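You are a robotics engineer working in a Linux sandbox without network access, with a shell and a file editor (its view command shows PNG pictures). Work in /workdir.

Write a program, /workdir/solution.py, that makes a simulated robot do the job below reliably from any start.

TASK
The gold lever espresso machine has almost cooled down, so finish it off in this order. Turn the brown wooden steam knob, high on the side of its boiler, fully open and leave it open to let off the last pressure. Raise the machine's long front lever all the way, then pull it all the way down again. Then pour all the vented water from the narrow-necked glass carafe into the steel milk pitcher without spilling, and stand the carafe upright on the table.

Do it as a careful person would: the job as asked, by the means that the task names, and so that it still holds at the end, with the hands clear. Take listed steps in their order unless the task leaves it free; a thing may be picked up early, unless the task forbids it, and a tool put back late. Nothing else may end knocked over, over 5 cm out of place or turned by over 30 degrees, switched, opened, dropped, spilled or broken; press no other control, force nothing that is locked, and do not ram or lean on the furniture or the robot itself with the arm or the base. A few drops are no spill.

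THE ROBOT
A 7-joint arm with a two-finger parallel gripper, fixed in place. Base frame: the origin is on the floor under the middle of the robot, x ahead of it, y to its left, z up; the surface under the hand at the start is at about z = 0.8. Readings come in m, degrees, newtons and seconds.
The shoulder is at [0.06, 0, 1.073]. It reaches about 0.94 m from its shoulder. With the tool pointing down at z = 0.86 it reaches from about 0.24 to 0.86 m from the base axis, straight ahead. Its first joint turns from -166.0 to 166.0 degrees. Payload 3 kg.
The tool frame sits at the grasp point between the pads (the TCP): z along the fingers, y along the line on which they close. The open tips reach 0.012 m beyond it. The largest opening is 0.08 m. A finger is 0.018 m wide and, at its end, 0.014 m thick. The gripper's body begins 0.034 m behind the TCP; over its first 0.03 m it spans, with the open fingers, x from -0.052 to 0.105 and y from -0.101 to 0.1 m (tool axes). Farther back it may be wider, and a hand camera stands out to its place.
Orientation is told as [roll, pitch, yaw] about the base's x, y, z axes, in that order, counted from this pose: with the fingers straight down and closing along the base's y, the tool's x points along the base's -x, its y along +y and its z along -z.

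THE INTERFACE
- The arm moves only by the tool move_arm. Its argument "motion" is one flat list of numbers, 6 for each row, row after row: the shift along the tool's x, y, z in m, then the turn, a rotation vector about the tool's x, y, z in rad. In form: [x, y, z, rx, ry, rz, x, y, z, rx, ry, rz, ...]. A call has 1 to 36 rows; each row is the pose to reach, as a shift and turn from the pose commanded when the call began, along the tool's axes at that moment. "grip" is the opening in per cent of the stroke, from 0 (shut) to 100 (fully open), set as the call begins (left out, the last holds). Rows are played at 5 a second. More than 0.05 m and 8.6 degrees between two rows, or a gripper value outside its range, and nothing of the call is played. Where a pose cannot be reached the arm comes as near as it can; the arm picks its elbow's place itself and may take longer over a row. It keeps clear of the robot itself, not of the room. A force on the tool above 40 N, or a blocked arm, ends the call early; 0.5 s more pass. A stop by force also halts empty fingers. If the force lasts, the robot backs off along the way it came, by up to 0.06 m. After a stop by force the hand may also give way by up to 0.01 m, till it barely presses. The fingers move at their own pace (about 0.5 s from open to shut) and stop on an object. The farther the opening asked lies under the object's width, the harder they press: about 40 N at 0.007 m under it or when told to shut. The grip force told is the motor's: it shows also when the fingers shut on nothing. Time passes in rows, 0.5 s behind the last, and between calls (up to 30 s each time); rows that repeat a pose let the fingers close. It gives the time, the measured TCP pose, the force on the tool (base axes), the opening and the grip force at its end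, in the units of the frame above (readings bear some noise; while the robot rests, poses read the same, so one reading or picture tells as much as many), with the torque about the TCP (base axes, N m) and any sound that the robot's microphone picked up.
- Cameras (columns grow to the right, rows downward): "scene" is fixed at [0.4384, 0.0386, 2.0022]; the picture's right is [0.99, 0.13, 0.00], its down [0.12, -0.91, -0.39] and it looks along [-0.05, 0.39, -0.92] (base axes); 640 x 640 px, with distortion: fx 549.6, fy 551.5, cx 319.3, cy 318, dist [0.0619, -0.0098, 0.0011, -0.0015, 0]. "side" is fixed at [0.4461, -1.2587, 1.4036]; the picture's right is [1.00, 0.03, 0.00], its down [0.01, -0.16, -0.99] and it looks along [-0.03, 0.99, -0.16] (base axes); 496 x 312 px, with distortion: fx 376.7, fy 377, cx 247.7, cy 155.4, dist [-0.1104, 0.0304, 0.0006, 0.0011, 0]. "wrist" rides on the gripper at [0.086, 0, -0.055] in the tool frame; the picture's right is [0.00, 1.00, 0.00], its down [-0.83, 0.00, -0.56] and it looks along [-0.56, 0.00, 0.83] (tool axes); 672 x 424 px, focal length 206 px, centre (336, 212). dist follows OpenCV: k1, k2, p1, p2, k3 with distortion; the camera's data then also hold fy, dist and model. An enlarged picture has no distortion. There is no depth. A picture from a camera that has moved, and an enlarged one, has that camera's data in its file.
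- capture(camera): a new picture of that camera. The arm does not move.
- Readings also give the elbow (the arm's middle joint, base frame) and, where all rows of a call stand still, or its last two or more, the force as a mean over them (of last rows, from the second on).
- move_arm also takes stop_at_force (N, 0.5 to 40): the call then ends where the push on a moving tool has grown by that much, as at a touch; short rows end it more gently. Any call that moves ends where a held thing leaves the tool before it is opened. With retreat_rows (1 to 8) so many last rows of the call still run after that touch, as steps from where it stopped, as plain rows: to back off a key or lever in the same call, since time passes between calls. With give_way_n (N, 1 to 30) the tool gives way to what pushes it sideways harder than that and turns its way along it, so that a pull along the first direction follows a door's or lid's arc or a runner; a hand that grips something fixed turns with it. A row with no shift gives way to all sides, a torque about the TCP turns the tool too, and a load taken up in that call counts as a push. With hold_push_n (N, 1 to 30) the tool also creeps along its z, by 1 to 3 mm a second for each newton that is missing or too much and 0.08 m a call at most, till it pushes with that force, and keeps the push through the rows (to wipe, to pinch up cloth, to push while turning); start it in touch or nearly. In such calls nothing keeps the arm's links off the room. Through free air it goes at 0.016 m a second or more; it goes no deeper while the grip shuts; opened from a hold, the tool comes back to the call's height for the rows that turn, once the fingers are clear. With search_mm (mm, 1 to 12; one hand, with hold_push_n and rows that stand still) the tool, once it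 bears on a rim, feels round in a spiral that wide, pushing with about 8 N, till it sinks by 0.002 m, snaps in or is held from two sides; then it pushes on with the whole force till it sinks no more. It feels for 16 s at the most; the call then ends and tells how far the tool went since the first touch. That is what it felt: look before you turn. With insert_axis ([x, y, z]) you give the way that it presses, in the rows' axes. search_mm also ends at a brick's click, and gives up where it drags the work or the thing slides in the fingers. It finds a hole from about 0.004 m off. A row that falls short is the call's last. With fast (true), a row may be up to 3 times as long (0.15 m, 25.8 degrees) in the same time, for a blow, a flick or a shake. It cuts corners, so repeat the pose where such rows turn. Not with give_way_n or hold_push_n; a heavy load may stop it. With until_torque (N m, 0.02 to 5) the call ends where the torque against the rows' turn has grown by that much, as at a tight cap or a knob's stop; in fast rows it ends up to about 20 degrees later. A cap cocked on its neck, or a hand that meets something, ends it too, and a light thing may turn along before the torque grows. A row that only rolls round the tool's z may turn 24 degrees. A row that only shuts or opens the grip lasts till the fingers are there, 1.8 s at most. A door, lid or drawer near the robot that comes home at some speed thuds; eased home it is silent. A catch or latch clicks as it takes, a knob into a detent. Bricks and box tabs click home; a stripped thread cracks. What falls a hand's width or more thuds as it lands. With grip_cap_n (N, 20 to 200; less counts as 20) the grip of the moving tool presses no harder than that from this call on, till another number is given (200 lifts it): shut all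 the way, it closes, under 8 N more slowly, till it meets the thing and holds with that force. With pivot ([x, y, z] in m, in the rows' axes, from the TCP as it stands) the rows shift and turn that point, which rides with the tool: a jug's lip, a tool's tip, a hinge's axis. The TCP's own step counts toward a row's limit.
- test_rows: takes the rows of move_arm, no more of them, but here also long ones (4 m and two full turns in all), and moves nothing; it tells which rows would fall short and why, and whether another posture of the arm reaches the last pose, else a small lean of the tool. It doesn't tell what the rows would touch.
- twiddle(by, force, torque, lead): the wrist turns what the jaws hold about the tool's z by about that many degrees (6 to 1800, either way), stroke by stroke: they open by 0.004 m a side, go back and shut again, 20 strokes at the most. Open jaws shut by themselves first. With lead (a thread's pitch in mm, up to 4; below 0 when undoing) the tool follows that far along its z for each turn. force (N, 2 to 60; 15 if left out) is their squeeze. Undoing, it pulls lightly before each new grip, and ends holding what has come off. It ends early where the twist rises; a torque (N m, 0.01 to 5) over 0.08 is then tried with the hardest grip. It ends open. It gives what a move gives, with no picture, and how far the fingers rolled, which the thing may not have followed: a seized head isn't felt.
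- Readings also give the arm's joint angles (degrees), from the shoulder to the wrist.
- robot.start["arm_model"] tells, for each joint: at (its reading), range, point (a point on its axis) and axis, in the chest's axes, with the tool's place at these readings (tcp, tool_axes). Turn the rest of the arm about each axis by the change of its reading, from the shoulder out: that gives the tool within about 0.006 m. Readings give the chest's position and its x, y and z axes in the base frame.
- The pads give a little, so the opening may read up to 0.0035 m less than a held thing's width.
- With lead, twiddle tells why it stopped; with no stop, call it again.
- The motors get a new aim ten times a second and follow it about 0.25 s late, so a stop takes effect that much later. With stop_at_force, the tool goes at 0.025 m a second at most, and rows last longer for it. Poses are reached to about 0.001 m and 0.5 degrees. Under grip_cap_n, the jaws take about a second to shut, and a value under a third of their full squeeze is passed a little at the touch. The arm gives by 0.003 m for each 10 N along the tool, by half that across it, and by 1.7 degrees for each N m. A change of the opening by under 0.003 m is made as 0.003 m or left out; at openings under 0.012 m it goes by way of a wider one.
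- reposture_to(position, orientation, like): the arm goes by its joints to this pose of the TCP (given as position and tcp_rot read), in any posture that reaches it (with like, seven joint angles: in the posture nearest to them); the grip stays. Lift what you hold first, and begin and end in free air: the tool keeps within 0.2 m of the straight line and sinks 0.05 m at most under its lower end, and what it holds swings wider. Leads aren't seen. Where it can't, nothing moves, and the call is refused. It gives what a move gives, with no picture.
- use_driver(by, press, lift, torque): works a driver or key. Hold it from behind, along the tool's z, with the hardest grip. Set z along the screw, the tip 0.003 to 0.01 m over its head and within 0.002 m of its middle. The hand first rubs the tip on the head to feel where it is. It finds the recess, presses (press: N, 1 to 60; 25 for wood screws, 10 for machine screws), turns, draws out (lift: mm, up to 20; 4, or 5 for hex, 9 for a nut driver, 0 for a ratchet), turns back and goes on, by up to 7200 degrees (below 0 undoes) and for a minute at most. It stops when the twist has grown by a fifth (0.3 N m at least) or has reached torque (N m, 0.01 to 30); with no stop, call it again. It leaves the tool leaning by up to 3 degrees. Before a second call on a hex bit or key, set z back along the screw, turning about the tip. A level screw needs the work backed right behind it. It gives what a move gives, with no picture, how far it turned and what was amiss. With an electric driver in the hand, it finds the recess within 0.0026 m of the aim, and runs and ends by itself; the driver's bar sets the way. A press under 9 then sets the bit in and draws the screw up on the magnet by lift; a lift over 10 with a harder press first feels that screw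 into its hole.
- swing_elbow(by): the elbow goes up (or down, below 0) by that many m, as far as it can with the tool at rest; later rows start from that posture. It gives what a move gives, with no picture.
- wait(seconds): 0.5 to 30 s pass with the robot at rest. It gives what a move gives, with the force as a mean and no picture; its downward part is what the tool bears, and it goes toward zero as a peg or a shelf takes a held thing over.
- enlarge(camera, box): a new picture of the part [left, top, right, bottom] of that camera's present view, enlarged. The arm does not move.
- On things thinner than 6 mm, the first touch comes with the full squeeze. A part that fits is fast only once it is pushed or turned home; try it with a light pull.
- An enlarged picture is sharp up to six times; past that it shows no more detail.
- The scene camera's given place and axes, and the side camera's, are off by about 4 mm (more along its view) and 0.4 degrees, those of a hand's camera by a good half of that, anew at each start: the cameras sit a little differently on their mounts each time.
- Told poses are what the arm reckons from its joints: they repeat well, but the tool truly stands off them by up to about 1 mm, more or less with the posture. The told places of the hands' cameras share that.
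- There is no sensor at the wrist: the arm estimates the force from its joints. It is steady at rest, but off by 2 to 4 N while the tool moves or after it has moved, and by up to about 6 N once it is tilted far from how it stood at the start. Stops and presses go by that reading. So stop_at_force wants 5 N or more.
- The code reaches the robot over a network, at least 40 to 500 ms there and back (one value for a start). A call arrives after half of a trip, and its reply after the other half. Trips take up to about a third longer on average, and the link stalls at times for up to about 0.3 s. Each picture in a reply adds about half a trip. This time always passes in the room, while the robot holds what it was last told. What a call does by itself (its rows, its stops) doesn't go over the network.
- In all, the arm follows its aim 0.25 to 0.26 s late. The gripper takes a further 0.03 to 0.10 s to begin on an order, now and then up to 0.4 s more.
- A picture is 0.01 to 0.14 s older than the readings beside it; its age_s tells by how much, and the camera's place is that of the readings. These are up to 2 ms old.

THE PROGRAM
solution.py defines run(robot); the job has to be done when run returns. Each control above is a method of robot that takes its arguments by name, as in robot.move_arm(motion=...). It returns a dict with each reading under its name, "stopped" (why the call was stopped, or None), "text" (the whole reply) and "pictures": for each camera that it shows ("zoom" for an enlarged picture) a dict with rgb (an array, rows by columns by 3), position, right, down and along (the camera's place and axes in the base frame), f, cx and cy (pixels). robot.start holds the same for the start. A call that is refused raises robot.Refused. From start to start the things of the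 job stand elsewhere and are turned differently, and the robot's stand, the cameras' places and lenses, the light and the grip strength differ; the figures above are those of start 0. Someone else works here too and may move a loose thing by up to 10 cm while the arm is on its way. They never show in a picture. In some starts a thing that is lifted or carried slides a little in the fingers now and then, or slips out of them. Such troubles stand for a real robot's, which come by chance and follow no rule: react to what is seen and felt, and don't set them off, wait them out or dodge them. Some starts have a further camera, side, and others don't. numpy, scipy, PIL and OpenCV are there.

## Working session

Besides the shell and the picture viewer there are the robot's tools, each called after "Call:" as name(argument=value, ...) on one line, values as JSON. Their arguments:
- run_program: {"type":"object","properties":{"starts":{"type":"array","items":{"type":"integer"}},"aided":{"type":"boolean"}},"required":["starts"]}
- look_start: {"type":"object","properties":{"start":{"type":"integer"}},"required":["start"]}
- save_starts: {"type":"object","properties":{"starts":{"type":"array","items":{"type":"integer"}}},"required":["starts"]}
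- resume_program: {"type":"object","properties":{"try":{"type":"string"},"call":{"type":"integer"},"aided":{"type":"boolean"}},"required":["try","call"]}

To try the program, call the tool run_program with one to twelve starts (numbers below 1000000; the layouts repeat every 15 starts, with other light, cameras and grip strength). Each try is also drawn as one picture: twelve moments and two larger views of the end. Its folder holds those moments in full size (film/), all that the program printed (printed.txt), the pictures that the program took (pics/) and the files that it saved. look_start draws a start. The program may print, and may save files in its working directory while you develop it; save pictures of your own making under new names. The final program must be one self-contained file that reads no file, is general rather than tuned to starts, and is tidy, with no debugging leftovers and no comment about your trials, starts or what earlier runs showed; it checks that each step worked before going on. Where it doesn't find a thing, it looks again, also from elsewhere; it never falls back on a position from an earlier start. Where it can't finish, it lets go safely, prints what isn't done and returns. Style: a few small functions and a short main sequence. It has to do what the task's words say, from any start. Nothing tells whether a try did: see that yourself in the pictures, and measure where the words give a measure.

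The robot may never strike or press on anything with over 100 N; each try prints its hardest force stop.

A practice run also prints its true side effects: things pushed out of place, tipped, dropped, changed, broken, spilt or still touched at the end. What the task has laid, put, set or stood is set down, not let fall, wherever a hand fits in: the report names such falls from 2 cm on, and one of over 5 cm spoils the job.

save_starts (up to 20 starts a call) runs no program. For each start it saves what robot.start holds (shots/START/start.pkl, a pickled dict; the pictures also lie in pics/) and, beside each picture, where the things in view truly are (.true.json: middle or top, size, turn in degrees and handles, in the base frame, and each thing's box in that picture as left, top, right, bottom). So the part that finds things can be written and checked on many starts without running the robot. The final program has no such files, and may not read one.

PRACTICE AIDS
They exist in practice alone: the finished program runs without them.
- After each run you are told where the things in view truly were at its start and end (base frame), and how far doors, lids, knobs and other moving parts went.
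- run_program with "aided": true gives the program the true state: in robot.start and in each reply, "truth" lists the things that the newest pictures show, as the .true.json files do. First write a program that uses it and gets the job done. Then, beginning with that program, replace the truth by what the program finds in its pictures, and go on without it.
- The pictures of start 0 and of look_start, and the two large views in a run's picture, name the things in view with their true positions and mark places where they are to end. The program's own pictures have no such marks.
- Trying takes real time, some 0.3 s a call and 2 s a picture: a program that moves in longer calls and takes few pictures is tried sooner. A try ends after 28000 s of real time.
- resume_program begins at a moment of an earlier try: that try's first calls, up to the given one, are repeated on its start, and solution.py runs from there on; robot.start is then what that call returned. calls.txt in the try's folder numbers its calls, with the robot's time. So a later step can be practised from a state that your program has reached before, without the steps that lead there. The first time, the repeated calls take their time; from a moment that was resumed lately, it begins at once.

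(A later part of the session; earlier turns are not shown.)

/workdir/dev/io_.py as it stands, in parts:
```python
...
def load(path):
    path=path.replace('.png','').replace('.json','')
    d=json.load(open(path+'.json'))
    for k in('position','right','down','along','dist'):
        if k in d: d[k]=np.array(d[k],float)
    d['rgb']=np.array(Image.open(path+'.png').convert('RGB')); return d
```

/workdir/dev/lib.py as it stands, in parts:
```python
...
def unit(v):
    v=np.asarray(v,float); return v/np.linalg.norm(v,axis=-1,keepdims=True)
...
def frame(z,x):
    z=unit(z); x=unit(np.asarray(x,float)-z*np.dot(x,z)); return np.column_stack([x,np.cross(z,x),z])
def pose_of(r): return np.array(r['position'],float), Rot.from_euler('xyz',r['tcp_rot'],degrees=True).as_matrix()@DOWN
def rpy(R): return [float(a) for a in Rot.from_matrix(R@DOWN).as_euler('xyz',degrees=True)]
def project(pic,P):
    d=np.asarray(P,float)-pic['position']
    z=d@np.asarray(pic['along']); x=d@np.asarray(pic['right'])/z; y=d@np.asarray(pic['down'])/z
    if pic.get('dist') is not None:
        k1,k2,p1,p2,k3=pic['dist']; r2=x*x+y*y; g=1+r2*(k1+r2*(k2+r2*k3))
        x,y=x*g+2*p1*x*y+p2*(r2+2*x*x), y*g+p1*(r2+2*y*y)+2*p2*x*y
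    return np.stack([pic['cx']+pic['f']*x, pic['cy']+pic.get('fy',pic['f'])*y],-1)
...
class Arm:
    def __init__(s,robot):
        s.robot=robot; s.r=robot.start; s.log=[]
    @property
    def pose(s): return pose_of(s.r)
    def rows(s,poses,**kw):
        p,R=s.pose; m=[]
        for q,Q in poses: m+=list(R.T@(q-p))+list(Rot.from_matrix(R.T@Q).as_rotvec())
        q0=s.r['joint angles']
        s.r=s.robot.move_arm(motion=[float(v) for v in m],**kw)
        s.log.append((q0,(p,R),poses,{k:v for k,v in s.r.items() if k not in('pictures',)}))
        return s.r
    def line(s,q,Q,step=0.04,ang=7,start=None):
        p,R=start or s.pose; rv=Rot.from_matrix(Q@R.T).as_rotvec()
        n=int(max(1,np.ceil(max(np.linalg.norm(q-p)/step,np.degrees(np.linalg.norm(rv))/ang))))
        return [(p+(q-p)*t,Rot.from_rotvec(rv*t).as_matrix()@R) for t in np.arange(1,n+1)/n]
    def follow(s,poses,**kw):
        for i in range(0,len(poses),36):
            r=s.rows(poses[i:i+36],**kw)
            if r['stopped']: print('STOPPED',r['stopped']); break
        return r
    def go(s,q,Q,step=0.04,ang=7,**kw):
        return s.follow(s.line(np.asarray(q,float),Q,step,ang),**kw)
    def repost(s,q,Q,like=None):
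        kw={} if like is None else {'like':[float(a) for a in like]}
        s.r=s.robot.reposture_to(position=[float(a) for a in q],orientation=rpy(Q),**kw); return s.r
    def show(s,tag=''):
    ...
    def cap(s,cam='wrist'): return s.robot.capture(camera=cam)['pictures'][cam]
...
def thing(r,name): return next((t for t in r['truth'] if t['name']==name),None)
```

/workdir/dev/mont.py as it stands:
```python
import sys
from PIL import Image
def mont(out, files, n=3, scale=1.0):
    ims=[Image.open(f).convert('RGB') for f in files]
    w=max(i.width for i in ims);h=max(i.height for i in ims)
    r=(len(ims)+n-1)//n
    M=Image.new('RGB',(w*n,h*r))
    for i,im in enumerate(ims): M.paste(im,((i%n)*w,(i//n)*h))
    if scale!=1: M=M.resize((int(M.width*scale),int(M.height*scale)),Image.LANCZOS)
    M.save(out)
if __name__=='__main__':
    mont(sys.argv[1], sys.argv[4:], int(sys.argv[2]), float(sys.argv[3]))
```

Call:
run_program(starts=[0], aided=true)

```text
start 0: the program ran to its end; ended at 59 s after 41 calls; force stops 0; side effects: none; picture: runs/005_start0/film.png
truly, at the start (base frame, m): steam knob middle [0.636, 0.707, 1.028], turned to 0.0 degrees (shut 0.0, open 120.0); brew lever middle [0.337, 0.578, 1.048], turned to -0.0 degrees (shut 0.0, open 62.0); glass carafe middle [0.342, 0.166, 0.871], turned -41.0 degrees; milk pitcher middle [0.593, 0.491, 0.847], turned -101.0 degrees; wooden table top [0.812, 0.176, 0.8], turned -45.0 degrees
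truly, at the end (base frame, m): steam knob middle [0.636, 0.707, 1.028], turned to 16.4 degrees (shut 0.0, open 120.0); brew lever middle [0.337, 0.578, 1.048], turned to -0.0 degrees (shut 0.0, open 62.0); glass carafe middle [0.342, 0.166, 0.871], turned -41.0 degrees; milk pitcher middle [0.593, 0.491, 0.847], turned -101.0 degrees; wooden table top [0.812, 0.176, 0.8], turned -45.0 degrees; piston rod middle [0.468, 0.709, 1.072], slid to -0.0 (shut 0.0, open 0.036); steam wand middle [0.599, 0.675, 0.984], turned to -0.0 degrees (shut 0.0, open 55.0); boiler cap middle [0.552, 0.792, 1.094], turned -45.0 degrees; portafilter middle [0.406, 0.714, 0.948], turned 175.0 degrees; lever espresso machine middle [0.482, 0.738, 0.967], turned -45.0 degrees; drip grate middle [0.442, 0.682, 0.831], turned -45.0 degrees; drip tray middle [0.442, 0.682, 0.821], turned -45.0 degrees; lever espresso machine plug middle [0.868, 0.741, 0.93], turned -45.0 degrees; lever espresso machine cord middle [0.78, 0.787, 0.818]; espresso cup middle [0.347, 0.418, 0.828], turned 155.0 degrees; espresso cup middle [0.4, 0.344, 0.828], turned -135.0 degrees
truly, parts that move: steam knob turns from 0 (shut) to 120 (open) degrees: 0 at the start, 0 to 16.4 on the way, 16.4 at the end; brew lever turns from 0 (shut) to 62 (open) degrees: -0 at the start, -0 to -0 on the way, -0 at the end; piston rod slides from 0 (shut) to 36 (open) mm: -0 at the start, -0 to -0 on the way, -0 at the end; steam wand turns from 0 (shut) to 55 (open) degrees: -0 at the start, -0 to -0 on the way, -0 at the end; dial turns from 0 (shut) to 355 (open) degrees: 0 at the start, 0 to 0 on the way, 0 at the end
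.8 p [0.6178, 0.6878, 1.0463] rot [-48.5, -0.4, 135.0] F [-3.7, -6.8, 13.2] M [0.05, 0.4, 0.28] w 0.0 q [44.7, 49.8, 8.3, 66.3, -27.2, 17.1, -65.0] stop None 
  depth 0.031898144778020665 -0.0040961396119311745 [  2.192   -4.8415 -14.3501] 10.2
now 10.2
ready t 37.8 p [0.6175, 0.6873, 1.0642] rot [-47.6, -0.2, 135.1] F [-0.1, -1.0, 0.8] M [-0.05, 0.23, 0.24] w 0.0 q [44.0, 48.5, 9.8, 65.5, -26.4, 20.2, -66.6] stop None 
STOPPED stopped in row 9: the force on the tool changed by as much as was asked; the commanded pose now lies on the row's line, as far along as the tool got
touch t 40.4 p [0.6243, 0.6945, 1.0567] rot [-48.1, 0.1, 135.1] F [-0.1, -1.4, 3.7] M [0.07, 0.41, 0.18] w 0.0 q [44.5, 51.7, 9.6, 61.3, -26.5, 20.8, -67.1] stop stopped in row 9: the force on the tool changed by as much as was asked; the commanded pose now lies on the row's line, as far along as the tool got 
  depth 0.03192073084356916
push t 41.6 p [0.6251, 0.6953, 1.0562] rot [-48.1, 0.1, 135.1] F [-3.8, -8.1, 7.7] M [-0.06, 0.48, 0.35] w 0.0 q [44.5, 52.1, 9.7, 60.6, -26.4, 21.1, -67.4] stop None 
  depth 0.03074539314759173
roll t 44.1 p [0.6176, 0.6882, 1.0466] rot [-48.8, -0.1, 135.2] F [-3.5, -6.8, 11.6] M [0.14, 0.22, 0.31] w 0.0 q [44.7, 49.8, 8.3, 66.2, -27.6, 17.0, -64.9] stop None 
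  depth 0.031993787410828506 -0.003778566806436775 [  2.3335  -3.7471 -13.1744] 12.7
now 12.7
ready t 47.2 p [0.6182, 0.6876, 1.064] rot [-47.9, 0.1, 134.7] F [2.3, -1.2, 0.2] M [0.13, 0.46, 0.25] w 0.0 q [44.4, 48.6, 9.3, 65.3, -27.0, 20.2, -65.8] stop None 
STOPPED stopped in row 8: the force on the tool changed by as much as was asked; the commanded pose now lies on the row's line, as far along as the tool got
touch t 49.6 p [0.6245, 0.6936, 1.0561] rot [-48.0, 0.1, 135.2] F [-0.3, -1.2, 1.5] M [0.05, 0.2, 0.12] w 0.0 q [44.2, 51.6, 10.0, 61.5, -26.6, 20.8, -67.4] stop stopped in row 8: the force on the tool changed by as much as was asked; the commanded pose now lies on the row's line, as far along as the tool got 
  depth 0.03188709040160298
push t 50.9 p [0.6252, 0.6947, 1.0559] rot [-48.0, 0.0, 134.8] F [-4.9, -7.7, 6.1] M [0.08, 0.34, 0.21] w 0.0 q [44.5, 52.1, 9.7, 60.6, -26.6, 21.3, -66.9] stop None 
  depth 0.030807395338433505
roll t 53.4 p [0.6185, 0.6887, 1.0477] rot [-48.8, -0.4, 134.9] F [-3.7, -7.2, 14.7] M [0.24, 0.4, 0.29] w 0.0 q [44.6, 50.0, 8.5, 65.8, -27.7, 17.3, -64.6] stop None 
  depth 0.03199415523412508 -0.002298701993453448 [  2.4749  -5.7669 -15.564 ] 16.3
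now 16.4
```

```bash
cd /workdir; cut -c1-200 runs/005_start0/printed.txt | head -42; cd runs/005_start0/pics; python3 ../../../dev/mont.py /workdir/dev/a.png 2 1 $(ls *wrist.png | tail -2) $(ls *zoom.png | head -1) $(ls *zoom.png | tail -1)
```

```text
 t 4.8 p [0.5578, 0.6274, 1.1283] rot [-47.8, 0.0, 135.0] F [0.5, 0.8, 1.3] M [-0.13, 0.31, 0.28] w 0.0 q [43.3, 26.7, 8.4, 91.9, -26.9, 15.3, -62.9] stop None 
 t 6.2 p [0.6101, 0.6806, 1.0615] rot [-48.1, -0.1, 135.0] F [1.6, 0.0, 1.2] M [0.02, 0.33, 0.32] w 0.0 q [44.8, 45.9, 7.9, 70.3, -26.8, 17.3, -64.9] stop None 
ready t 7.7 p [0.6181, 0.6869, 1.0639] rot [-48.2, -0.2, 135.0] F [0.1, 0.0, 0.9] M [-0.04, 0.19, 0.21] w 0.0 q [44.5, 48.5, 8.8, 65.8, -26.0, 19.3, -66.5] stop None 
STOPPED stopped in row 9: the force on the tool changed by as much as was asked; the commanded pose now lies on the row's line, as far along as the tool got
touch t 10.3 p [0.6246, 0.6945, 1.0567] rot [-47.9, 0.2, 135.0] F [-1.2, -2.8, 1.7] M [0.02, 0.2, 0.31] w 0.0 q [44.9, 51.7, 9.0, 61.1, -25.8, 21.1, -67.5] stop stopped in row 9: the force on the tool
  depth 0.03176308601991949
push t 11.6 p [0.6253, 0.695, 1.056] rot [-47.8, 0.3, 135.0] F [-6.7, -10.3, 5.6] M [-0.06, 0.27, 0.4] w 0.0 q [44.9, 52.1, 9.2, 60.5, -25.7, 21.4, -67.8] stop None 
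  depth 0.0306641153008699
roll t 14.1 p [0.6191, 0.6893, 1.0486] rot [-48.8, -0.4, 135.1] F [-3.2, -3.8, 13.1] M [0.21, 0.26, 0.1] w 0.0 q [44.8, 50.1, 8.2, 65.5, -26.5, 17.3, -65.6] stop None 
  depth 0.031965793485249486 -0.001062095503416899 [  0.4243  -6.4232 -12.444 ] 0.6
time_s: 14.1
position: [0.6191, 0.6893, 1.0486]
tcp_rot: [-48.8, -0.4, 135.1]
ft_force: [-3.2, -3.8, 13.1]
moment: [0.21, 0.26, 0.1]
width: 0.0
finger_force: 27.5
joint angles: [44.8, 50.1, 8.2, 65.5, -26.5, 17.3, -65.6]
elbow: [0.261, 0.2162, 1.213]
joints allow a turn about the tool's z of: [220.0, -160.0]
chest position: [-0.0002, -0.0004, 1.0731]
chest axes: [[1.0, 0.0, 0.0004], [0.0, 1.0, 0.0004], [-0.0004, -0.0004, 1.0]]
now 3.8
ready t 17.1 p [0.6173, 0.6877, 1.0651] rot [-47.8, 0.0, 134.6] F [-0.4, -0.6, -0.7] M [0.12, 0.06, 0.1] w 0.0 q [44.8, 48.4, 8.7, 65.5, -26.3, 20.2, -66.0] stop None 
STOPPED stopped in row 9: the force on the tool changed by as much as was asked; the commanded pose now lies on the row's line, as far along as the tool got
touch t 19.7 p [0.6246, 0.694, 1.0565] rot [-48.1, -0.4, 135.1] F [1.4, -2.2, 1.4] M [0.23, 0.26, 0.38] w 0.0 q [44.4, 51.7, 9.6, 61.5, -25.7, 20.5, -67.5] stop stopped in row 9: the force on the tool
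  depth 0.031892001271397144
push t 21.0 p [0.6251, 0.6948, 1.056] rot [-48.1, 0.3, 135.2] F [-5.8, -11.8, 5.7] M [0.09, 0.41, 0.44] w 0.0 q [44.7, 52.1, 9.4, 60.6, -26.0, 21.0, -67.8] stop None 
  depth 0.03087430839906938
roll t 23.5 p [0.6184, 0.6887, 1.0475] rot [-48.9, -0.2, 134.8] F [-2.0, -7.9, 15.2] M [0.13, 0.29, 0.38] w 0.0 q [45.1, 50.0, 7.7, 65.9, -27.2, 17.0, -64.7] stop None 
  depth 0.031912877387403255 -0.0024946456374745378 [  4.1719  -6.6116 -15.3731] 7.2
now 7.4
ready t 28.2 p [0.6179, 0.6873, 1.0643] rot [-48.2, -0.1, 135.3] F [2.6, -1.1, 1.3] M [0.17, 0.5, 0.35] w 0.0 q [44.1, 48.5, 9.5, 65.8, -26.5, 19.3, -66.6] stop None 
STOPPED stopped in row 9: the force on the tool changed by as much as was asked; the commanded pose now lies on the row's line, as far along as the tool got
touch t 31.1 p [0.6241, 0.6939, 1.0558] rot [-48.2, -0.1, 134.8] F [2.4, -2.2, 2.1] M [0.17, 0.49, 0.49] w 0.0 q [44.7, 51.5, 9.2, 61.7, -26.3, 20.5, -66.6] stop stopped in row 9: the force on the too
  depth 0.03173889949424527
push t 32.4 p [0.6249, 0.6947, 1.056] rot [-47.9, 0.2, 135.4] F [-3.2, -7.1, 6.1] M [0.07, 0.4, 0.38] w 0.0 q [44.4, 52.1, 9.9, 60.7, -26.1, 21.1, -68.0] stop None 
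  depth 0.031031953222718994
roll t 34.8 p [0.6178, 0.6878, 1.0463] rot [-48.5, -0.4, 135.0] F [-3.7, -6.8, 13.2] M [0.05, 0.4, 0.28] w 0.0 q [44.7, 49.8, 8.3, 66.3, -27.2, 17.1, -65.0] stop None 
  depth 0.031898144778020665 -0.0040961396119311745 [  2.192   -4.8415 -14.3501] 10.2
now 10.2
ready t 37.8 p [0.6175, 0.6873, 1.0642] rot [-47.6, -0.2, 135.1] F [-0.1, -1.0, 0.8] M [-0.05, 0.23, 0.24] w 0.0 q [44.0, 48.5, 9.8, 65.5, -26.4, 20.2, -66.6] stop None 
```

View /workdir/dev/a.png

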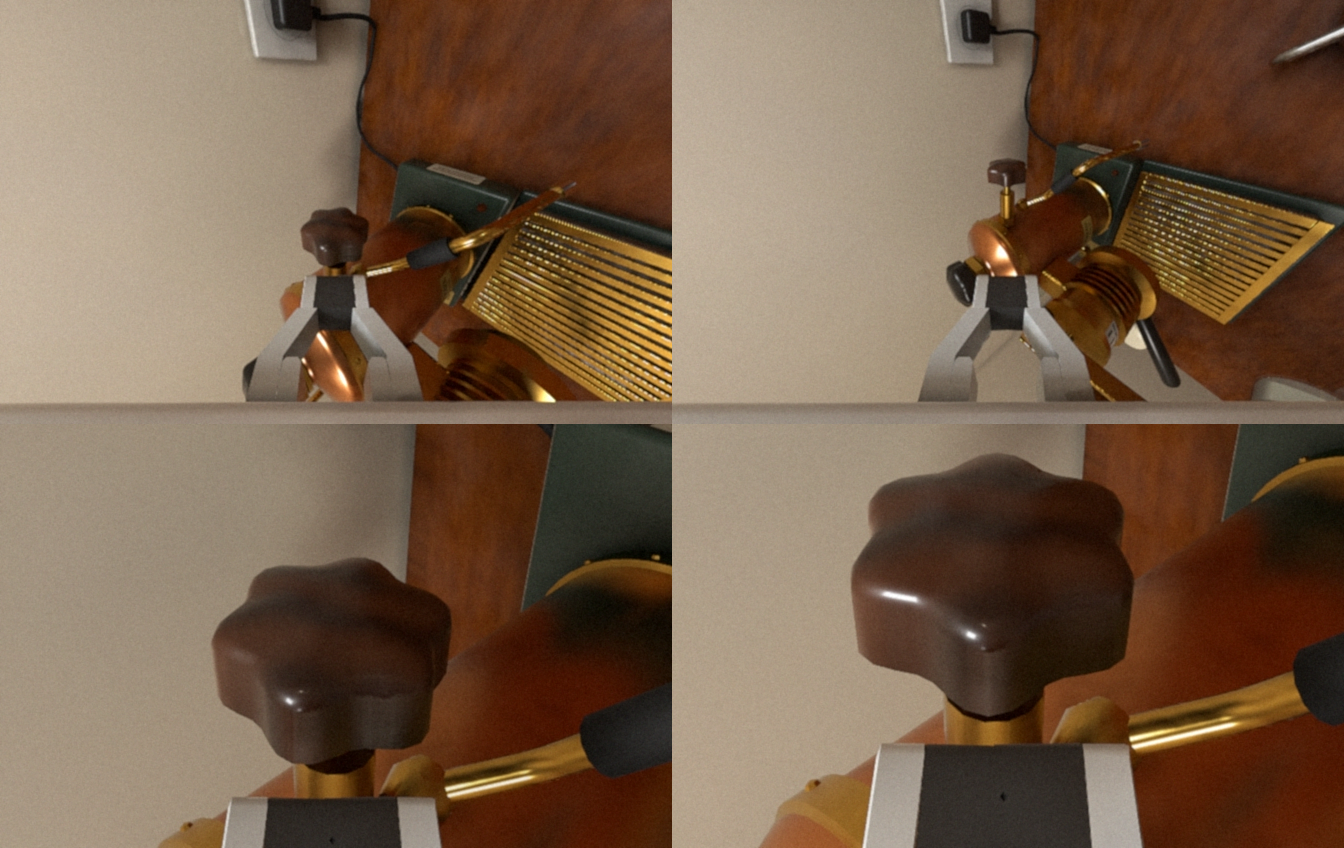

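```bash
cd /workdir; cat > dev/common.py <<'E'
def mframe(r):
    k=thing(r,'steam knob'); ey=-unit(k['axis']); M=np.column_stack([np.cross(ey,[0,0,1]),ey,[0,0,1]])
    return np.array(k['centre'])+0.12*ey-[0,0,0.228],M
def tool(th,be):
    th,be=np.radians([th,be]); z=np.array([np.cos(be)*np.cos(th),np.sin(be),-np.cos(be)*np.sin(th)]); y=np.array([np.sin(th),0,np.cos(th)]); x=np.cross(y,z)
    if x[1]>0: x,y=-x,-y
    return np.column_stack([x,y,z])
E
cat > dev/e4.py <<'E'
def run(robot):
    a=Arm(robot)
    B,M=mframe(robot.start); K=B+M@[0,-0.121,0.228]
    def S(tag):
        r=a.r; p,R=a.pose; print(f"{tag:6s} t{r['time_s']:6.1f} rel",np.round(1000*(R.T@(K-p)),1),'th %.1f'%np.degrees(np.arctan2(-(M.T@R[:,2])[2],(M.T@R[:,2])[0])),'Ft',np.round(R.T@r['ft_force'],1),'Mm',np.round(M.T@r['moment'],2),'w',r['width'],r['finger_force'],'knob',thing(r,'steam knob')['now'],(r['stopped'] or '')[:50])
    R=M@tool(42,0); z=R[:,2]; up=R[:,1]*np.sign(R[2,1])
    a.go(K-0.15*z,R,grip=0)
    a.go(K-0.05*z,R); a.cap()
    for push in (20,28):
        a.go(K-0.040*z+0.009*up,R); S('ready')
        a.rows([(K-0.032*z+0.009*up,R)]*6,hold_push_n=push); S('push')
        p=a.pose[0]
        r=a.follow(a.line(p-0.018*up,R,step=0.002)+[(p-0.018*up,R)]*2,hold_push_n=push); S('roll')
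        a.go(a.pose[0]-0.015*z,R); S('off')
    a.go(K-0.05*z,R,grip=65)
    def at(th):
        R=M@tool(th,10); return K-0.005*R[:,2]-0.002*M[:,1],R
    p,R=at(50); a.go(p-0.04*R[:,2],R); a.go(p,R,step=0.005,stop_at_force=8); S('in')
    for i in range(9):
        a.rows([at(50)]*3,grip=0); S('grip')
        a.rows([at(t) for t in np.linspace(50,37,6)[1:]]+[at(37)]*2); S('turn')
        a.rows([at(37)]*3+[at(t) for t in np.linspace(37,50,4)[1:]],grip=65); S('back')
    a.cap()
    a.go(p-0.1*R[:,2],R); a.cap()
E
cat dev/lib.py dev/common.py dev/e4.py > solution.py
```

```text
(no output)
```

Call:
run_program(starts=[0], aided=true)

```text
start 0: the program crashed; ended at 50 s after 29 calls; force stops 1, the hardest at 40 N; side effects: steam knob is still touched; picture: runs/006_start0/film.png
truly, at the start (base frame, m): steam knob middle [0.636, 0.707, 1.028], turned to 0.0 degrees (shut 0.0, open 120.0); brew lever middle [0.337, 0.578, 1.048], turned to -0.0 degrees (shut 0.0, open 62.0); glass carafe middle [0.342, 0.166, 0.871], turned -41.0 degrees; milk pitcher middle [0.593, 0.491, 0.847], turned -101.0 degrees; wooden table top [0.812, 0.176, 0.8], turned -45.0 degrees
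truly, at the end (base frame, m): steam knob middle [0.637, 0.707, 1.028], turned to 65.6 degrees (shut 0.0, open 120.0); brew lever middle [0.338, 0.577, 1.048], turned to -0.0 degrees (shut 0.0, open 62.0); glass carafe middle [0.342, 0.166, 0.871], turned -41.0 degrees; milk pitcher middle [0.593, 0.491, 0.847], turned -101.0 degrees; wooden table top [0.812, 0.176, 0.8], turned -45.0 degrees; steam wand middle [0.599, 0.675, 0.984], turned to -0.0 degrees (shut 0.0, open 55.0); boiler cap middle [0.552, 0.792, 1.094], turned -45.0 degrees; piston rod middle [0.469, 0.708, 1.072], slid to -0.0 (shut 0.0, open 0.036); lever espresso machine middle [0.482, 0.738, 0.967], turned -45.0 degrees; lever espresso machine plug middle [0.868, 0.741, 0.93], turned -45.0 degrees; portafilter middle [0.406, 0.714, 0.949], turned 175.0 degrees; lever espresso machine cord middle [0.78, 0.787, 0.818]; drip grate middle [0.443, 0.682, 0.831], turned -45.0 degrees; drip tray middle [0.443, 0.682, 0.821], turned -45.0 degrees; large saucer middle [0.939, 0.508, 0.813], turned -45.0 degrees; dial middle [0.29, 0.827, 0.848], turned to 0.0 degrees (shut 0.0, open 355.0)
truly, parts that move: steam knob turns from 0 (shut) to 120 (open) degrees: 0 at the start, 0 to 65.6 on the way, 65.6 at the end; brew lever turns from 0 (shut) to 62 (open) degrees: -0 at the start, -0 to -0 on the way, -0 at the end; piston rod slides from 0 (shut) to 36 (open) mm: -0 at the start, -0 to -0 on the way, -0 at the end; steam wand turns from 0 (shut) to 55 (open) degrees: -0 at the start, -0 to -0 on the way, -0 at the end; dial turns from 0 (shut) to 355 (open) degrees: 0 at the start, 0 to 0 on the way, 0 at the end
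-2.4] Mm [ 0.17 -0.08  0.31] w 0.0518 0.1 knob 17.4 
grip   t  27.4 rel [-3.7  0.4  5.2] th 49.7 Ft [ 2.9 -2.2 -2.3] Mm [0.08 0.05 0.45] w 0.0392 39.9 knob 17.4 
turn   t  29.5 rel [-3.7  0.4  6.2] th 37.4 Ft [ 5.3 -3.1  1. ] Mm [0.24 0.41 0.03] w 0.0389 40.2 knob 27.5 
back   t  31.4 rel [ 0.8 -0.7  4.5] th 49.7 Ft [ 2.2  1.3 -0.6] Mm [ 0.36 -0.11  0.35] w 0.0518 0.0 knob 27.5 
grip   t  32.7 rel [0.8 0.4 5.4] th 49.9 Ft [-1.2 -2.1  2. ] Mm [ 0.22 -0.13  0.5 ] w 0.0392 40.0 knob 27.8 
turn   t  34.8 rel [0.8 0.6 5.2] th 37.6 Ft [-6.5 -3.5  2.2] Mm [0.33 0.33 0.19] w 0.0392 40.0 knob 40.1 
back   t  36.7 rel [-6.9 -0.4  5.3] th 49.5 Ft [ 0.7 -0.3 -0.7] Mm [0.16 0.03 0.39] w 0.0526 0.1 knob 40.2 
grip   t  38.0 rel [-6.2  0.5  6. ] th 49.8 Ft [ 6.1 -1.  -1.2] Mm [ 0.28 -0.16  0.26] w 0.0389 40.0 knob 40.8 
turn   t  40.0 rel [-6.4  0.4  6.1] th 37.6 Ft [11.3 -3.9 -0.7] Mm [-0.02  0.35  0.11] w 0.0389 39.9 knob 52.7 
back   t  42.3 rel [ 6.9 -0.8  4.3] th 49.7 Ft [ 1.1  0.8 -1.3] Mm [ 0.15 -0.04  0.33] w 0.0518 0.1 knob 52.8 
grip   t  43.6 rel [6.7 0.6 4.9] th 49.9 Ft [-10.7  -5.    4. ] Mm [0.32 0.01 0.15] w 0.0392 40.1 knob 52.7 
turn   t  45.6 rel [3.  0.5 5.2] th 37.4 Ft [-17.4  -8.3   7.4] Mm [0.33 0.47 0.38] w 0.0392 40.0 knob 60.9 
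back   t  47.7 rel [-15.6  -1.4   5.9] th 49.6 Ft [ 2.3 -1.3 -1.3] Mm [0.31 0.14 0.19] w 0.0522 0.0 knob 60.9 
grip   t  49.0 rel [-20.    2.    7.9] th 49.9 Ft [27.8 -0.9 -3.3] Mm [ 0.06 -0.08  0.12] w 0.0 30.9 knob 62.8 
turn   t  50.1 rel [-20.5  -0.    3.8] th 47.7 Ft [17.6  1.2 -1.5] Mm [ 0.32 -0.19  0.1 ] w 0.0 0.1 knob 65.6 stopped in row 3: the force on the tool passed its
Traceback (most recent call last):
  File "solution.py", line 97, in run
    a.rows([at(37)]*3+[at(t) for t in np.linspace(37,50,4)[1:]],grip=65); S('back')
    ~~~~~~^^^^^^^^^^^^^^^^^^^^^^^^^^^^^^^^^^^^^^^^^^^^^^^^^^^^^^^^^^^^^^
  File "solution.py", line 38, in rows
    s.r=s.robot.move_arm(motion=[float(v) for v in m],**kw)
        ~~~~~~~~~~~~~~~~^^^^^^^^^^^^^^^^^^^^^^^^^^^^^^^^^^^
Refused: row 1 steps farther than a row can; nothing moved
```

```bash
cd /workdir; head -30 runs/006_start0/printed.txt
```

```text
ready  t   7.5 rel [ 0.1  9.1 40.4] th 41.8 Ft [ 2.9 -0.9  1.2] Mm [0.34 0.18 0.35] w 0.0 27.5 knob 0.0 
push   t   9.4 rel [ 0.4 11.1 30.3] th 42.2 Ft [  2.6   5.5 -20.2] Mm [0.27 0.31 0.46] w 0.0 28.2 knob -0.0 
roll   t  12.3 rel [ 0.5  7.2 31.5] th 40.5 Ft [  2.6 -15.  -19.4] Mm [ 0.59 -0.01  0.3 ] w 0.0 27.6 knob 1.6 
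off    t  13.2 rel [-0.1 -9.  32.1] th 43.2 Ft [ 1.4 -0.4  1.2] Mm [ 0.23 -0.03  0.24] w 0.0 28.0 knob 8.4 
ready  t  14.1 rel [-0.4  7.9 39.3] th 42.5 Ft [1.9 0.5 0.6] Mm [0.43 0.12 0.33] w 0.0 27.6 knob 8.4 
push   t  16.1 rel [-0.  12.5 29.8] th 42.1 Ft [  3.8   6.1 -26.8] Mm [0.16 0.53 0.36] w 0.0 27.7 knob 4.1 
roll   t  19.0 rel [ 0.3  9.3 30.7] th 39.9 Ft [  3.7 -15.8 -28.7] Mm [0.37 0.04 0.34] w 0.0 27.5 knob 8.9 
off    t  19.9 rel [ 0.3 -4.4 32. ] th 42.8 Ft [ 0.4 -5.  -4.7] Mm [0.33 0.42 0.24] w 0.0 27.7 knob 21.0 
in     t  26.1 rel [-3.7  0.8  5.4] th 49.9 Ft [ 0.4 -0.5 -2.4] Mm [ 0.17 -0.08  0.31] w 0.0518 0.1 knob 17.4 
grip   t  27.4 rel [-3.7  0.4  5.2] th 49.7 Ft [ 2.9 -2.2 -2.3] Mm [0.08 0.05 0.45] w 0.0392 39.9 knob 17.4 
turn   t  29.5 rel [-3.7  0.4  6.2] th 37.4 Ft [ 5.3 -3.1  1. ] Mm [0.24 0.41 0.03] w 0.0389 40.2 knob 27.5 
back   t  31.4 rel [ 0.8 -0.7  4.5] th 49.7 Ft [ 2.2  1.3 -0.6] Mm [ 0.36 -0.11  0.35] w 0.0518 0.0 knob 27.5 
grip   t  32.7 rel [0.8 0.4 5.4] th 49.9 Ft [-1.2 -2.1  2. ] Mm [ 0.22 -0.13  0.5 ] w 0.0392 40.0 knob 27.8 
turn   t  34.8 rel [0.8 0.6 5.2] th 37.6 Ft [-6.5 -3.5  2.2] Mm [0.33 0.33 0.19] w 0.0392 40.0 knob 40.1 
back   t  36.7 rel [-6.9 -0.4  5.3] th 49.5 Ft [ 0.7 -0.3 -0.7] Mm [0.16 0.03 0.39] w 0.0526 0.1 knob 40.2 
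grip   t  38.0 rel [-6.2  0.5  6. ] th 49.8 Ft [ 6.1 -1.  -1.2] Mm [ 0.28 -0.16  0.26] w 0.0389 40.0 knob 40.8 
turn   t  40.0 rel [-6.4  0.4  6.1] th 37.6 Ft [11.3 -3.9 -0.7] Mm [-0.02  0.35  0.11] w 0.0389 39.9 knob 52.7 
back   t  42.3 rel [ 6.9 -0.8  4.3] th 49.7 Ft [ 1.1  0.8 -1.3] Mm [ 0.15 -0.04  0.33] w 0.0518 0.1 knob 52.8 
grip   t  43.6 rel [6.7 0.6 4.9] th 49.9 Ft [-10.7  -5.    4. ] Mm [0.32 0.01 0.15] w 0.0392 40.1 knob 52.7 
turn   t  45.6 rel [3.  0.5 5.2] th 37.4 Ft [-17.4  -8.3   7.4] Mm [0.33 0.47 0.38] w 0.0392 40.0 knob 60.9 
back   t  47.7 rel [-15.6  -1.4   5.9] th 49.6 Ft [ 2.3 -1.3 -1.3] Mm [0.31 0.14 0.19] w 0.0522 0.0 knob 60.9 
grip   t  49.0 rel [-20.    2.    7.9] th 49.9 Ft [27.8 -0.9 -3.3] Mm [ 0.06 -0.08  0.12] w 0.0 30.9 knob 62.8 
turn   t  50.1 rel [-20.5  -0.    3.8] th 47.7 Ft [17.6  1.2 -1.5] Mm [ 0.32 -0.19  0.1 ] w 0.0 0.1 knob 65.6 stopped in row 3: the force on the tool passed its
Traceback (most recent call last):
  File "solution.py", line 97, in run
    a.rows([at(37)]*3+[at(t) for t in np.linspace(37,50,4)[1:]],grip=65); S('back')
```

```bash
cd /workdir; python3 - <<'E'
s=open('dev/lib.py').read()
s=s.replace("s.robot=robot; s.r=robot.start; s.log=[]","s.robot=robot; s.r=robot.start; s.log=[]; s.cmd=pose_of(s.r)")
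s=s.replace("        p,R=s.pose; m=[]\n","        p,R=s.cmd; m=[]\n")
s=s.replace("        s.log.append(","        s.cmd=s.pose if s.r['stopped'] else poses[-1]\n        s.log.append(")
s=s.replace("p,R=start or s.pose;","p,R=start or s.cmd;")
s=s.replace("orientation=rpy(Q),**kw); return s.r","orientation=rpy(Q),**kw); s.cmd=(np.array(q),Q); return s.r")
s=s.replace("    def repost(","    def sync(s): s.cmd=s.pose\n    def repost(")
s=s.replace("if r['stopped']: print('STOPPED',r['stopped']); break","if r['stopped']: break")
open('dev/lib.py','w').write(s)
E
cat > dev/e5.py <<'E'
def run(robot):
    a=Arm(robot)
    B,M=mframe(robot.start); K=B+M@[0,-0.121,0.228]
    def S(tag):
        r=a.r; p,R=a.pose; print(f"{tag:6s} t{r['time_s']:6.1f} rel",np.round(1000*(R.T@(K-p)),1),'th %.1f'%np.degrees(np.arctan2(-(M.T@R[:,2])[2],(M.T@R[:,2])[0])),'Ft',np.round(R.T@r['ft_force'],1),'Mm',np.round(M.T@r['moment'],2),'w',r['width'],r['finger_force'],'knob',thing(r,'steam knob')['now'],(r['stopped'] or '')[:150])
    def at(th):
        R=M@tool(th,10); return K-0.005*R[:,2]-0.001*M[:,1],R
    p,R=at(50); a.go(p-0.15*R[:,2],R,grip=64);a.sync(); a.go(p-0.04*R[:,2],R); a.sync(); a.cap(); a.go(p,R,step=0.005,stop_at_force=8); S('in')
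    for i in range(12):
        a.rows([at(50)]*3+[at(t) for t in np.linspace(50,37,6)[1:]]+[at(37)],grip=0,until_torque=0.9); S('turn')
        c=a.cmd
        a.rows([c]*2+a.line(*at(50),ang=4),grip=64); S('back')
    a.go(p-0.1*R[:,2],R); a.sync(); a.cap()
    P=B+M@[-0.091,0,0.278]
    def lv(ang,r=0.297):
        e=np.radians(ang-8); pit=np.radians(50+ang/62*18)
        R=M@frame([np.cos(pit),0,-np.sin(pit)],[0,0,-1])
        return P+M@np.array([-np.cos(e),0,np.sin(e)])*r-0.0035*R[:,2],R
    def S(tag):
        r=a.r; p,R=a.pose; d=M.T@(p+0.0035*R[:,2]-P); print(f"{tag:6s} t{r['time_s']:6.1f} r %.4f ang %.1f y %.4f"%(np.hypot(d[0],d[2]),np.degrees(np.arctan2(d[2],-d[0]))+8,d[1]),'Fm',np.round(M.T@r['ft_force'],1),'Mm',np.round(M.T@r['moment'],2),'w',r['width'],r['finger_force'],'lever',thing(r,'brew lever')['now'],r['joint angles'],(r['stopped'] or '')[:80])
    p,R=lv(0)
    a.go(K+M@[-0.25,-0.03,0.2],a.cmd[1]); a.go(p-0.15*R[:,2],R,grip=80); a.sync(); a.cap(); a.go(p,R,step=0.02); S('in'); a.cap()
    a.rows([lv(0)]*4,grip=0); S('grip')
    for a0,a1 in ((0,15),(15,30),(30,45),(45,56),(56,59),(59,62),(62,64),(64,66)):
        a.rows([lv(t) for t in np.linspace(a0,a1,8)[1:]]); S('up')
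    a.cap()
    for a0,a1 in ((66,56),(56,45),(45,30),(30,15),(15,5),(5,2),(2,0),(0,-2),(-2,-4)):
        a.rows([lv(t) for t in np.linspace(a0,a1,8)[1:]]); S('down')
    a.rows([lv(-2),lv(0)]); a.rows([lv(0)]*3,grip=80); S('open')
    a.go(p-0.15*R[:,2],R); a.cap(); S('end')
E
cat dev/lib.py dev/common.py dev/e5.py > solution.py
```

```text
(no output)
```

Call:
run_program(starts=[0], aided=true)

```text
start 0: the program ran to its end; ended at 119 s after 58 calls; force stops 2, the hardest at 40 N; side effects: none; picture: runs/007_start0/film.png
truly, at the start (base frame, m): steam knob middle [0.636, 0.707, 1.028], turned to 0.0 degrees (shut 0.0, open 120.0); brew lever middle [0.337, 0.578, 1.048], turned to -0.0 degrees (shut 0.0, open 62.0); glass carafe middle [0.342, 0.166, 0.871], turned -41.0 degrees; milk pitcher middle [0.593, 0.491, 0.847], turned -101.0 degrees; wooden table top [0.812, 0.176, 0.8], turned -45.0 degrees
truly, at the end (base frame, m): steam knob middle [0.636, 0.707, 1.028], turned to 120.0 degrees (shut 0.0, open 120.0); brew lever middle [0.337, 0.578, 1.049], turned to 0.2 degrees (shut 0.0, open 62.0); glass carafe middle [0.342, 0.166, 0.871], turned -41.0 degrees; milk pitcher middle [0.593, 0.491, 0.847], turned -101.0 degrees; wooden table top [0.812, 0.176, 0.8], turned -45.0 degrees; measuring jug middle [0.184, 0.651, 0.872], turned -33.0 degrees; espresso cup middle [0.347, 0.418, 0.828], turned 155.0 degrees; piston rod middle [0.468, 0.709, 1.072], slid to 0.0001 (shut 0.0, open 0.036); portafilter middle [0.406, 0.714, 0.948], turned 175.0 degrees; espresso cup middle [0.4, 0.344, 0.828], turned -135.0 degrees
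truly, parts that move: steam knob turns from 0 (shut) to 120 (open) degrees: 0 at the start, 0 to 120 on the way, 120 at the end; brew lever turns from 0 (shut) to 62 (open) degrees: -0 at the start, -0 to 62 on the way, 0.2 at the end; piston rod slides from 0 (shut) to 36 (open) mm: -0 at the start, -0 to 33.5 on the way, 0.1 at the end; steam wand turns from 0 (shut) to 55 (open) degrees: -0 at the start, -0 to -0 on the way, -0 at the end; dial turns from 0 (shut) to 355 (open) degrees: 0 at the start, 0 to 0 on the way, 0 at the end; left table drawer slides from 0 (shut) to 280 (open) mm: 0 at the start, 0 to 0 on the way, 0 at the end
0.2983 ang 55.8 y 0.0000 Fm [-3.7 -5.  -3.7] Mm [0.08 0.12 0.34] w 0.0313 39.8 lever 55.4 [6.7, 10.3, 66.6, 85.5, -21.6, 70.1, 30.0] 
up     t  89.9 r 0.2985 ang 59.0 y -0.0000 Fm [-3.7 -6.2 -2.6] Mm [ 0.17 -0.    0.18] w 0.0313 39.6 lever 58.5 [12.7, 16.0, 64.5, 78.4, -26.4, 75.4, 31.2] 
up     t  92.0 r 0.2986 ang 61.9 y -0.0002 Fm [-2.8 -4.7 -4.6] Mm [-0.09  0.15  0.02] w 0.0313 40.4 lever 61.5 [17.9, 20.3, 62.4, 71.9, -29.9, 79.4, 31.4] 
up     t  94.1 r 0.2983 ang 63.5 y -0.0000 Fm [-13.5  -8.7  -8.4] Mm [0.08 0.19 0.04] w 0.0313 40.5 lever 62.0 [21.9, 23.4, 60.9, 66.8, -32.1, 82.8, 31.3] 
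up     t  96.2 r 0.2982 ang 65.5 y 0.0003 Fm [-13.9  -6.3  -7.3] Mm [0.   0.   0.17] w 0.0313 39.6 lever 62.0 [26.4, 26.7, 59.1, 60.8, -34.5, 86.2, 30.8] 
down   t  98.6 r 0.2982 ang 56.7 y 0.0002 Fm [ 4.2 -5.7  0. ] Mm [ 0.36 -0.02  0.26] w 0.0313 39.7 lever 56.2 [5.6, 11.7, 68.5, 84.6, -22.6, 70.3, 30.3] 
down   t 100.7 r 0.2979 ang 45.6 y 0.0002 Fm [ 6.6 -5.  -0.7] Mm [0.41 0.01 0.45] w 0.0313 40.1 lever 45.2 [-1.1, -11.5, 63.1, 104.5, 2.6, 54.8, 17.5] 
down   t 102.7 r 0.2978 ang 30.7 y 0.0001 Fm [ 4.6 -4.7  1.7] Mm [0.51 0.11 0.52] w 0.0313 40.2 lever 30.3 [6.3, -23.0, 56.7, 123.6, 13.0, 39.6, 12.9] 
down   t 104.9 r 0.2972 ang 15.8 y 0.0002 Fm [-0.4 -5.6  2.3] Mm [0.35 0.05 0.44] w 0.0313 39.9 lever 15.6 [7.6, -24.2, 60.2, 136.9, 14.3, 23.0, 14.9] 
down   t 107.0 r 0.2972 ang 5.7 y 0.0001 Fm [ 2.5 -4.9  3.3] Mm [0.16 0.33 0.23] w 0.0313 39.9 lever 5.5 [0.1, -21.8, 69.9, 142.5, 11.3, 10.7, 19.4] 
down   t 109.1 r 0.2972 ang 2.5 y 0.0002 Fm [ 3.7 -3.2  4. ] Mm [0.31 0.1  0.53] w 0.0313 40.7 lever 2.3 [-4.7, -21.1, 75.0, 143.6, 10.0, 7.0, 21.2] 
down   t 111.2 r 0.2973 ang 0.5 y 0.0001 Fm [ 4.1 -4.   3.9] Mm [0.44 0.13 0.47] w 0.0313 39.8 lever 0.3 [-8.4, -20.7, 78.8, 144.0, 9.2, 4.8, 22.3] 
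down   t 113.2 r 0.2974 ang 0.1 y 0.0001 Fm [-4.9 -7.8 27.8] Mm [0.23 0.28 0.58] w 0.0313 39.6 lever -0.0 [-10.0, -21.1, 80.6, 144.5, 9.0, 2.7, 23.0] 
down   t 114.9 r 0.2969 ang -0.3 y -0.0001 Fm [ 6.8 -1.1 -1.8] Mm [0.48 0.24 0.38] w 0.0317 40.2 lever 0.1 [-10.3, -20.9, 80.9, 144.8, 8.8, 2.0, 23.2] stopped in row 5: the force on the tool passed its limit at 40 N (the readings a
open   t 117.5 r 0.2963 ang -0.2 y 0.0006 Fm [ 1.2 -2.6  1.3] Mm [0.35 0.3  0.37] w 0.0637 0.1 lever 0.2 [-10.1, -20.3, 80.5, 144.0, 8.6, 3.8, 23.0] 
end    t 119.0 r 0.3960 ang 18.5 y 0.0004 Fm [ 2.1 -1.9  1.8] Mm [0.17 0.34 0.34] w 0.0637 0.1 lever 0.2 [29.8, -41.6, 44.4, 149.9, 20.1, 26.4, 15.2]
```

```bash
cd /workdir; head -36 runs/007_start0/printed.txt
```

```text
in     t   9.0 rel [-1.9 -0.   5.8] th 49.9 Ft [ 1.   1.1 -1.5] Mm [0.36 0.04 0.32] w 0.0511 0.1 knob 0.0 
turn   t  11.7 rel [-2.3  0.2  5.1] th 37.4 Ft [ 0.7 -1.  -0.2] Mm [0.25 0.06 0.07] w 0.0392 39.6 knob 10.2 
back   t  14.2 rel [-2.  -0.2  4.5] th 50.0 Ft [ 0.4 -0.2 -0. ] Mm [ 0.25 -0.06  0.23] w 0.0511 0.2 knob 10.2 
turn   t  17.3 rel [-1.9  0.2  5.2] th 37.6 Ft [-0.  -1.1  1.5] Mm [0.19 0.3  0.17] w 0.0392 39.9 knob 22.7 
back   t  19.6 rel [-1.5  0.4  4.7] th 50.2 Ft [ 3.3 -1.2  1.6] Mm [0.46 0.09 0.48] w 0.0511 0.0 knob 22.7 
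turn   t  22.3 rel [-2.2  0.3  4.9] th 37.6 Ft [ 2.9 -0.7  1.7] Mm [0.4  0.29 0.53] w 0.0396 40.4 knob 35.4 
back   t  24.4 rel [-2.4 -0.6  4.7] th 50.3 Ft [ 1.5  1.8 -0.6] Mm [ 0.34 -0.11  0.31] w 0.0515 0.2 knob 35.5 
turn   t  27.1 rel [-2.2  0.3  5.2] th 37.6 Ft [-0.1 -2.   0.8] Mm [0.26 0.37 0.2 ] w 0.0392 41.0 knob 47.3 
back   t  29.1 rel [-1.8 -0.   4.3] th 50.1 Ft [ 1.3 -0.5 -0.2] Mm [0.23 0.14 0.21] w 0.0511 0.1 knob 47.3 
turn   t  31.9 rel [-1.8  0.3  5.3] th 37.5 Ft [ 2.2 -0.2  0. ] Mm [0.32 0.02 0.42] w 0.0392 40.0 knob 59.9 
back   t  33.9 rel [-2.  -0.2  5.1] th 50.3 Ft [ 1.5 -1.  -1.1] Mm [0.28 0.01 0.39] w 0.0511 0.3 knob 59.9 
turn   t  36.6 rel [-2.   0.4  5.5] th 37.6 Ft [-0.1 -3.   2.5] Mm [0.31 0.55 0.11] w 0.0392 39.8 knob 72.6 
back   t  38.7 rel [-1.9  0.1  5.3] th 50.4 Ft [ 1.  -0.5 -1. ] Mm [0.25 0.11 0.34] w 0.0515 0.1 knob 72.7 
turn   t  42.2 rel [-1.6  0.2  5.1] th 37.6 Ft [ 0.9 -1.1  0. ] Mm [0.29 0.32 0.21] w 0.0396 40.5 knob 84.8 
back   t  44.5 rel [-1.6 -0.5  4.6] th 50.3 Ft [0.5 0.4 0.4] Mm [0.11 0.01 0.3 ] w 0.0515 0.1 knob 85.2 
turn   t  47.6 rel [-1.5  0.3  5.8] th 37.6 Ft [ 2.5 -3.   0.6] Mm [0.43 0.59 0.22] w 0.0392 40.0 knob 97.8 
back   t  49.5 rel [-1.3  0.1  5.3] th 50.1 Ft [ 0.4 -0.7  1.3] Mm [0.09 0.16 0.22] w 0.0511 0.1 knob 97.8 
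turn   t  52.2 rel [-1.6  0.4  5.6] th 37.5 Ft [ 2.3 -3.8 -0.2] Mm [0.25 0.5  0.34] w 0.0392 40.0 knob 110.4 
back   t  54.4 rel [-1.6  0.8  5.7] th 50.0 Ft [2.  0.9 0.4] Mm [ 0.36 -0.15  0.16] w 0.0515 0.0 knob 110.4 
turn   t  57.3 rel [-1.6  0.2  6.4] th 37.6 Ft [ 1.2  0.8 -1.1] Mm [0.55 0.1  0.3 ] w 0.0392 39.1 knob 120.0 
back   t  59.4 rel [-1.1  0.8  6.7] th 50.1 Ft [ 0.9  0.6 -0.2] Mm [ 0.37 -0.11  0.19] w 0.0515 0.1 knob 120.0 
turn   t  61.3 rel [-1.6  0.3  5.7] th 48.6 Ft [ 0.6 -0.3 -0.8] Mm [ 0.21 -0.08  0.36] w 0.0392 39.6 knob 120.0 stopped in row 6: the force on the tool passed its limit at 40 N (the readings are from after the stop); the commanded pose is now the measured one
back   t  62.6 rel [-1.6 -0.4  5.4] th 49.9 Ft [ 1.3  1.3 -0.7] Mm [ 0.28 -0.07  0.26] w 0.0515 0.0 knob 120.0 
turn   t  65.7 rel [-1.2  0.   6.5] th 37.5 Ft [ 0.7 -1.5 -2.7] Mm [0.43 0.16 0.13] w 0.0396 40.9 knob 120.0 
back   t  67.8 rel [-0.3 -0.   5.6] th 50.3 Ft [-0.3  0.2  0.6] Mm [ 0.25 -0.02  0.13] w 0.0515 0.2 knob 120.0 
in     t  77.5 r 0.2972 ang -0.0 y 0.0006 Fm [ 0.8 -1.4 -0.2] Mm [ 0.23 -0.    0.36] w 0.0644 0.1 lever -0.0 [-8.8, -19.8, 78.8, 144.2, 5.1, 4.1, 25.3] 
grip   t  79.5 r 0.2968 ang -0.1 y -0.0003 Fm [ 0.1 -3.8 -0.4] Mm [ 0.15 -0.04  0.42] w 0.0313 39.1 lever -0.0 [-8.9, -19.7, 78.7, 144.3, 5.1, 4.0, 25.3] 
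up     t  81.6 r 0.2971 ang 14.9 y -0.0003 Fm [ 0.2 -5.  -6.1] Mm [0.23 0.13 0.05] w 0.0313 39.6 lever 14.8 [9.6, -22.5, 58.3, 137.3, 10.5, 22.4, 17.6] 
up     t  83.7 r 0.2975 ang 30.0 y -0.0001 Fm [-0.9 -5.9 -5.9] Mm [0.13 0.28 0.21] w 0.0313 40.2 lever 29.7 [9.7, -21.0, 54.1, 123.8, 9.2, 39.7, 15.6] 
up     t  85.8 r 0.2979 ang 45.0 y -0.0003 Fm [-3.7 -4.7 -4.7] Mm [-0.06  0.06  0.08] w 0.0313 39.5 lever 44.7 [1.5, -10.5, 61.3, 104.6, 0.1, 55.4, 19.3] 
up     t  87.8 r 0.2983 ang 55.8 y 0.0000 Fm [-3.7 -5.  -3.7] Mm [0.08 0.12 0.34] w 0.0313 39.8 lever 55.4 [6.7, 10.3, 66.6, 85.5, -21.6, 70.1, 30.0] 
up     t  89.9 r 0.2985 ang 59.0 y -0.0000 Fm [-3.7 -6.2 -2.6] Mm [ 0.17 -0.    0.18] w 0.0313 39.6 lever 58.5 [12.7, 16.0, 64.5, 78.4, -26.4, 75.4, 31.2] 
up     t  92.0 r 0.2986 ang 61.9 y -0.0002 Fm [-2.8 -4.7 -4.6] Mm [-0.09  0.15  0.02] w 0.0313 40.4 lever 61.5 [17.9, 20.3, 62.4, 71.9, -29.9, 79.4, 31.4] 
up     t  94.1 r 0.2983 ang 63.5 y -0.0000 Fm [-13.5  -8.7  -8.4] Mm [0.08 0.19 0.04] w 0.0313 40.5 lever 62.0 [21.9, 23.4, 60.9, 66.8, -32.1, 82.8, 31.3] 
up     t  96.2 r 0.2982 ang 65.5 y 0.0003 Fm [-13.9  -6.3  -7.3] Mm [0.   0.   0.17] w 0.0313 39.6 lever 62.0 [26.4, 26.7, 59.1, 60.8, -34.5, 86.2, 30.8] 
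down   t  98.6 r 0.2982 ang 56.7 y 0.0002 Fm [ 4.2 -5.7  0. ] Mm [ 0.36 -0.02  0.26] w 0.0313 39.7 lever 56.2 [5.6, 11.7, 68.5, 84.6, -22.6, 70.3, 30.3] 
```

```bash
cd /workdir; cat > dev/rect.py <<'E'
from lib import *
def rect(pic,O,ex,ey,x0,x1,y0,y1,res,grid=0.01,alpha=0.25):
    xs=np.arange(x0,x1,res); ys=np.arange(y0,y1,res)
    P=O+xs[None,:,None]*ex+ys[:,None,None]*ey
    uv=project(pic,P).astype(np.float32)
    im=cv2.remap(pic['rgb'],uv[...,0],uv[...,1],cv2.INTER_CUBIC)
    if not grid: return im
    ov=im.copy()
    for g in np.arange(np.ceil(x0/grid),x1/grid):
        c=int(round((g*grid-x0)/res)); cv2.line(ov,(c,0),(c,len(ys)),(0,255,255) if g%5 else (255,255,0),1)
    for g in np.arange(np.ceil(y0/grid),y1/grid):
        c=int(round((g*grid-y0)/res)); cv2.line(ov,(0,c),(len(xs),c),(0,255,255) if g%5 else (255,255,0),1)
    return cv2.addWeighted(im,1-alpha,ov,alpha,0)
E
cat > dev/t2.py <<'E'
import sys,glob; sys.path.insert(0,'dev')
from rect import *; from io_ import load
from PIL import Image
ims=[]
for f,C in (('002_start0/pics/002_zoom',[0.342,0.166,0.8]),('004_start6/pics/001_zoom',[0.362,-0.36,0.8]),('002_start0/pics/003_zoom',[0.593,0.491,0.8])):
    p=load('runs/'+f); d=np.array(C)-p['position']; ex=unit(np.cross(d,[0,0,1]))
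    ims.append(rect(p,np.array(C),ex,np.array([0,0,-1.]),-0.06,0.06,-0.165,0.025,0.00025))
Image.fromarray(np.hstack(ims)).save('dev/a.png')
E
python3 dev/t2.py
```

```text
(no output)
```

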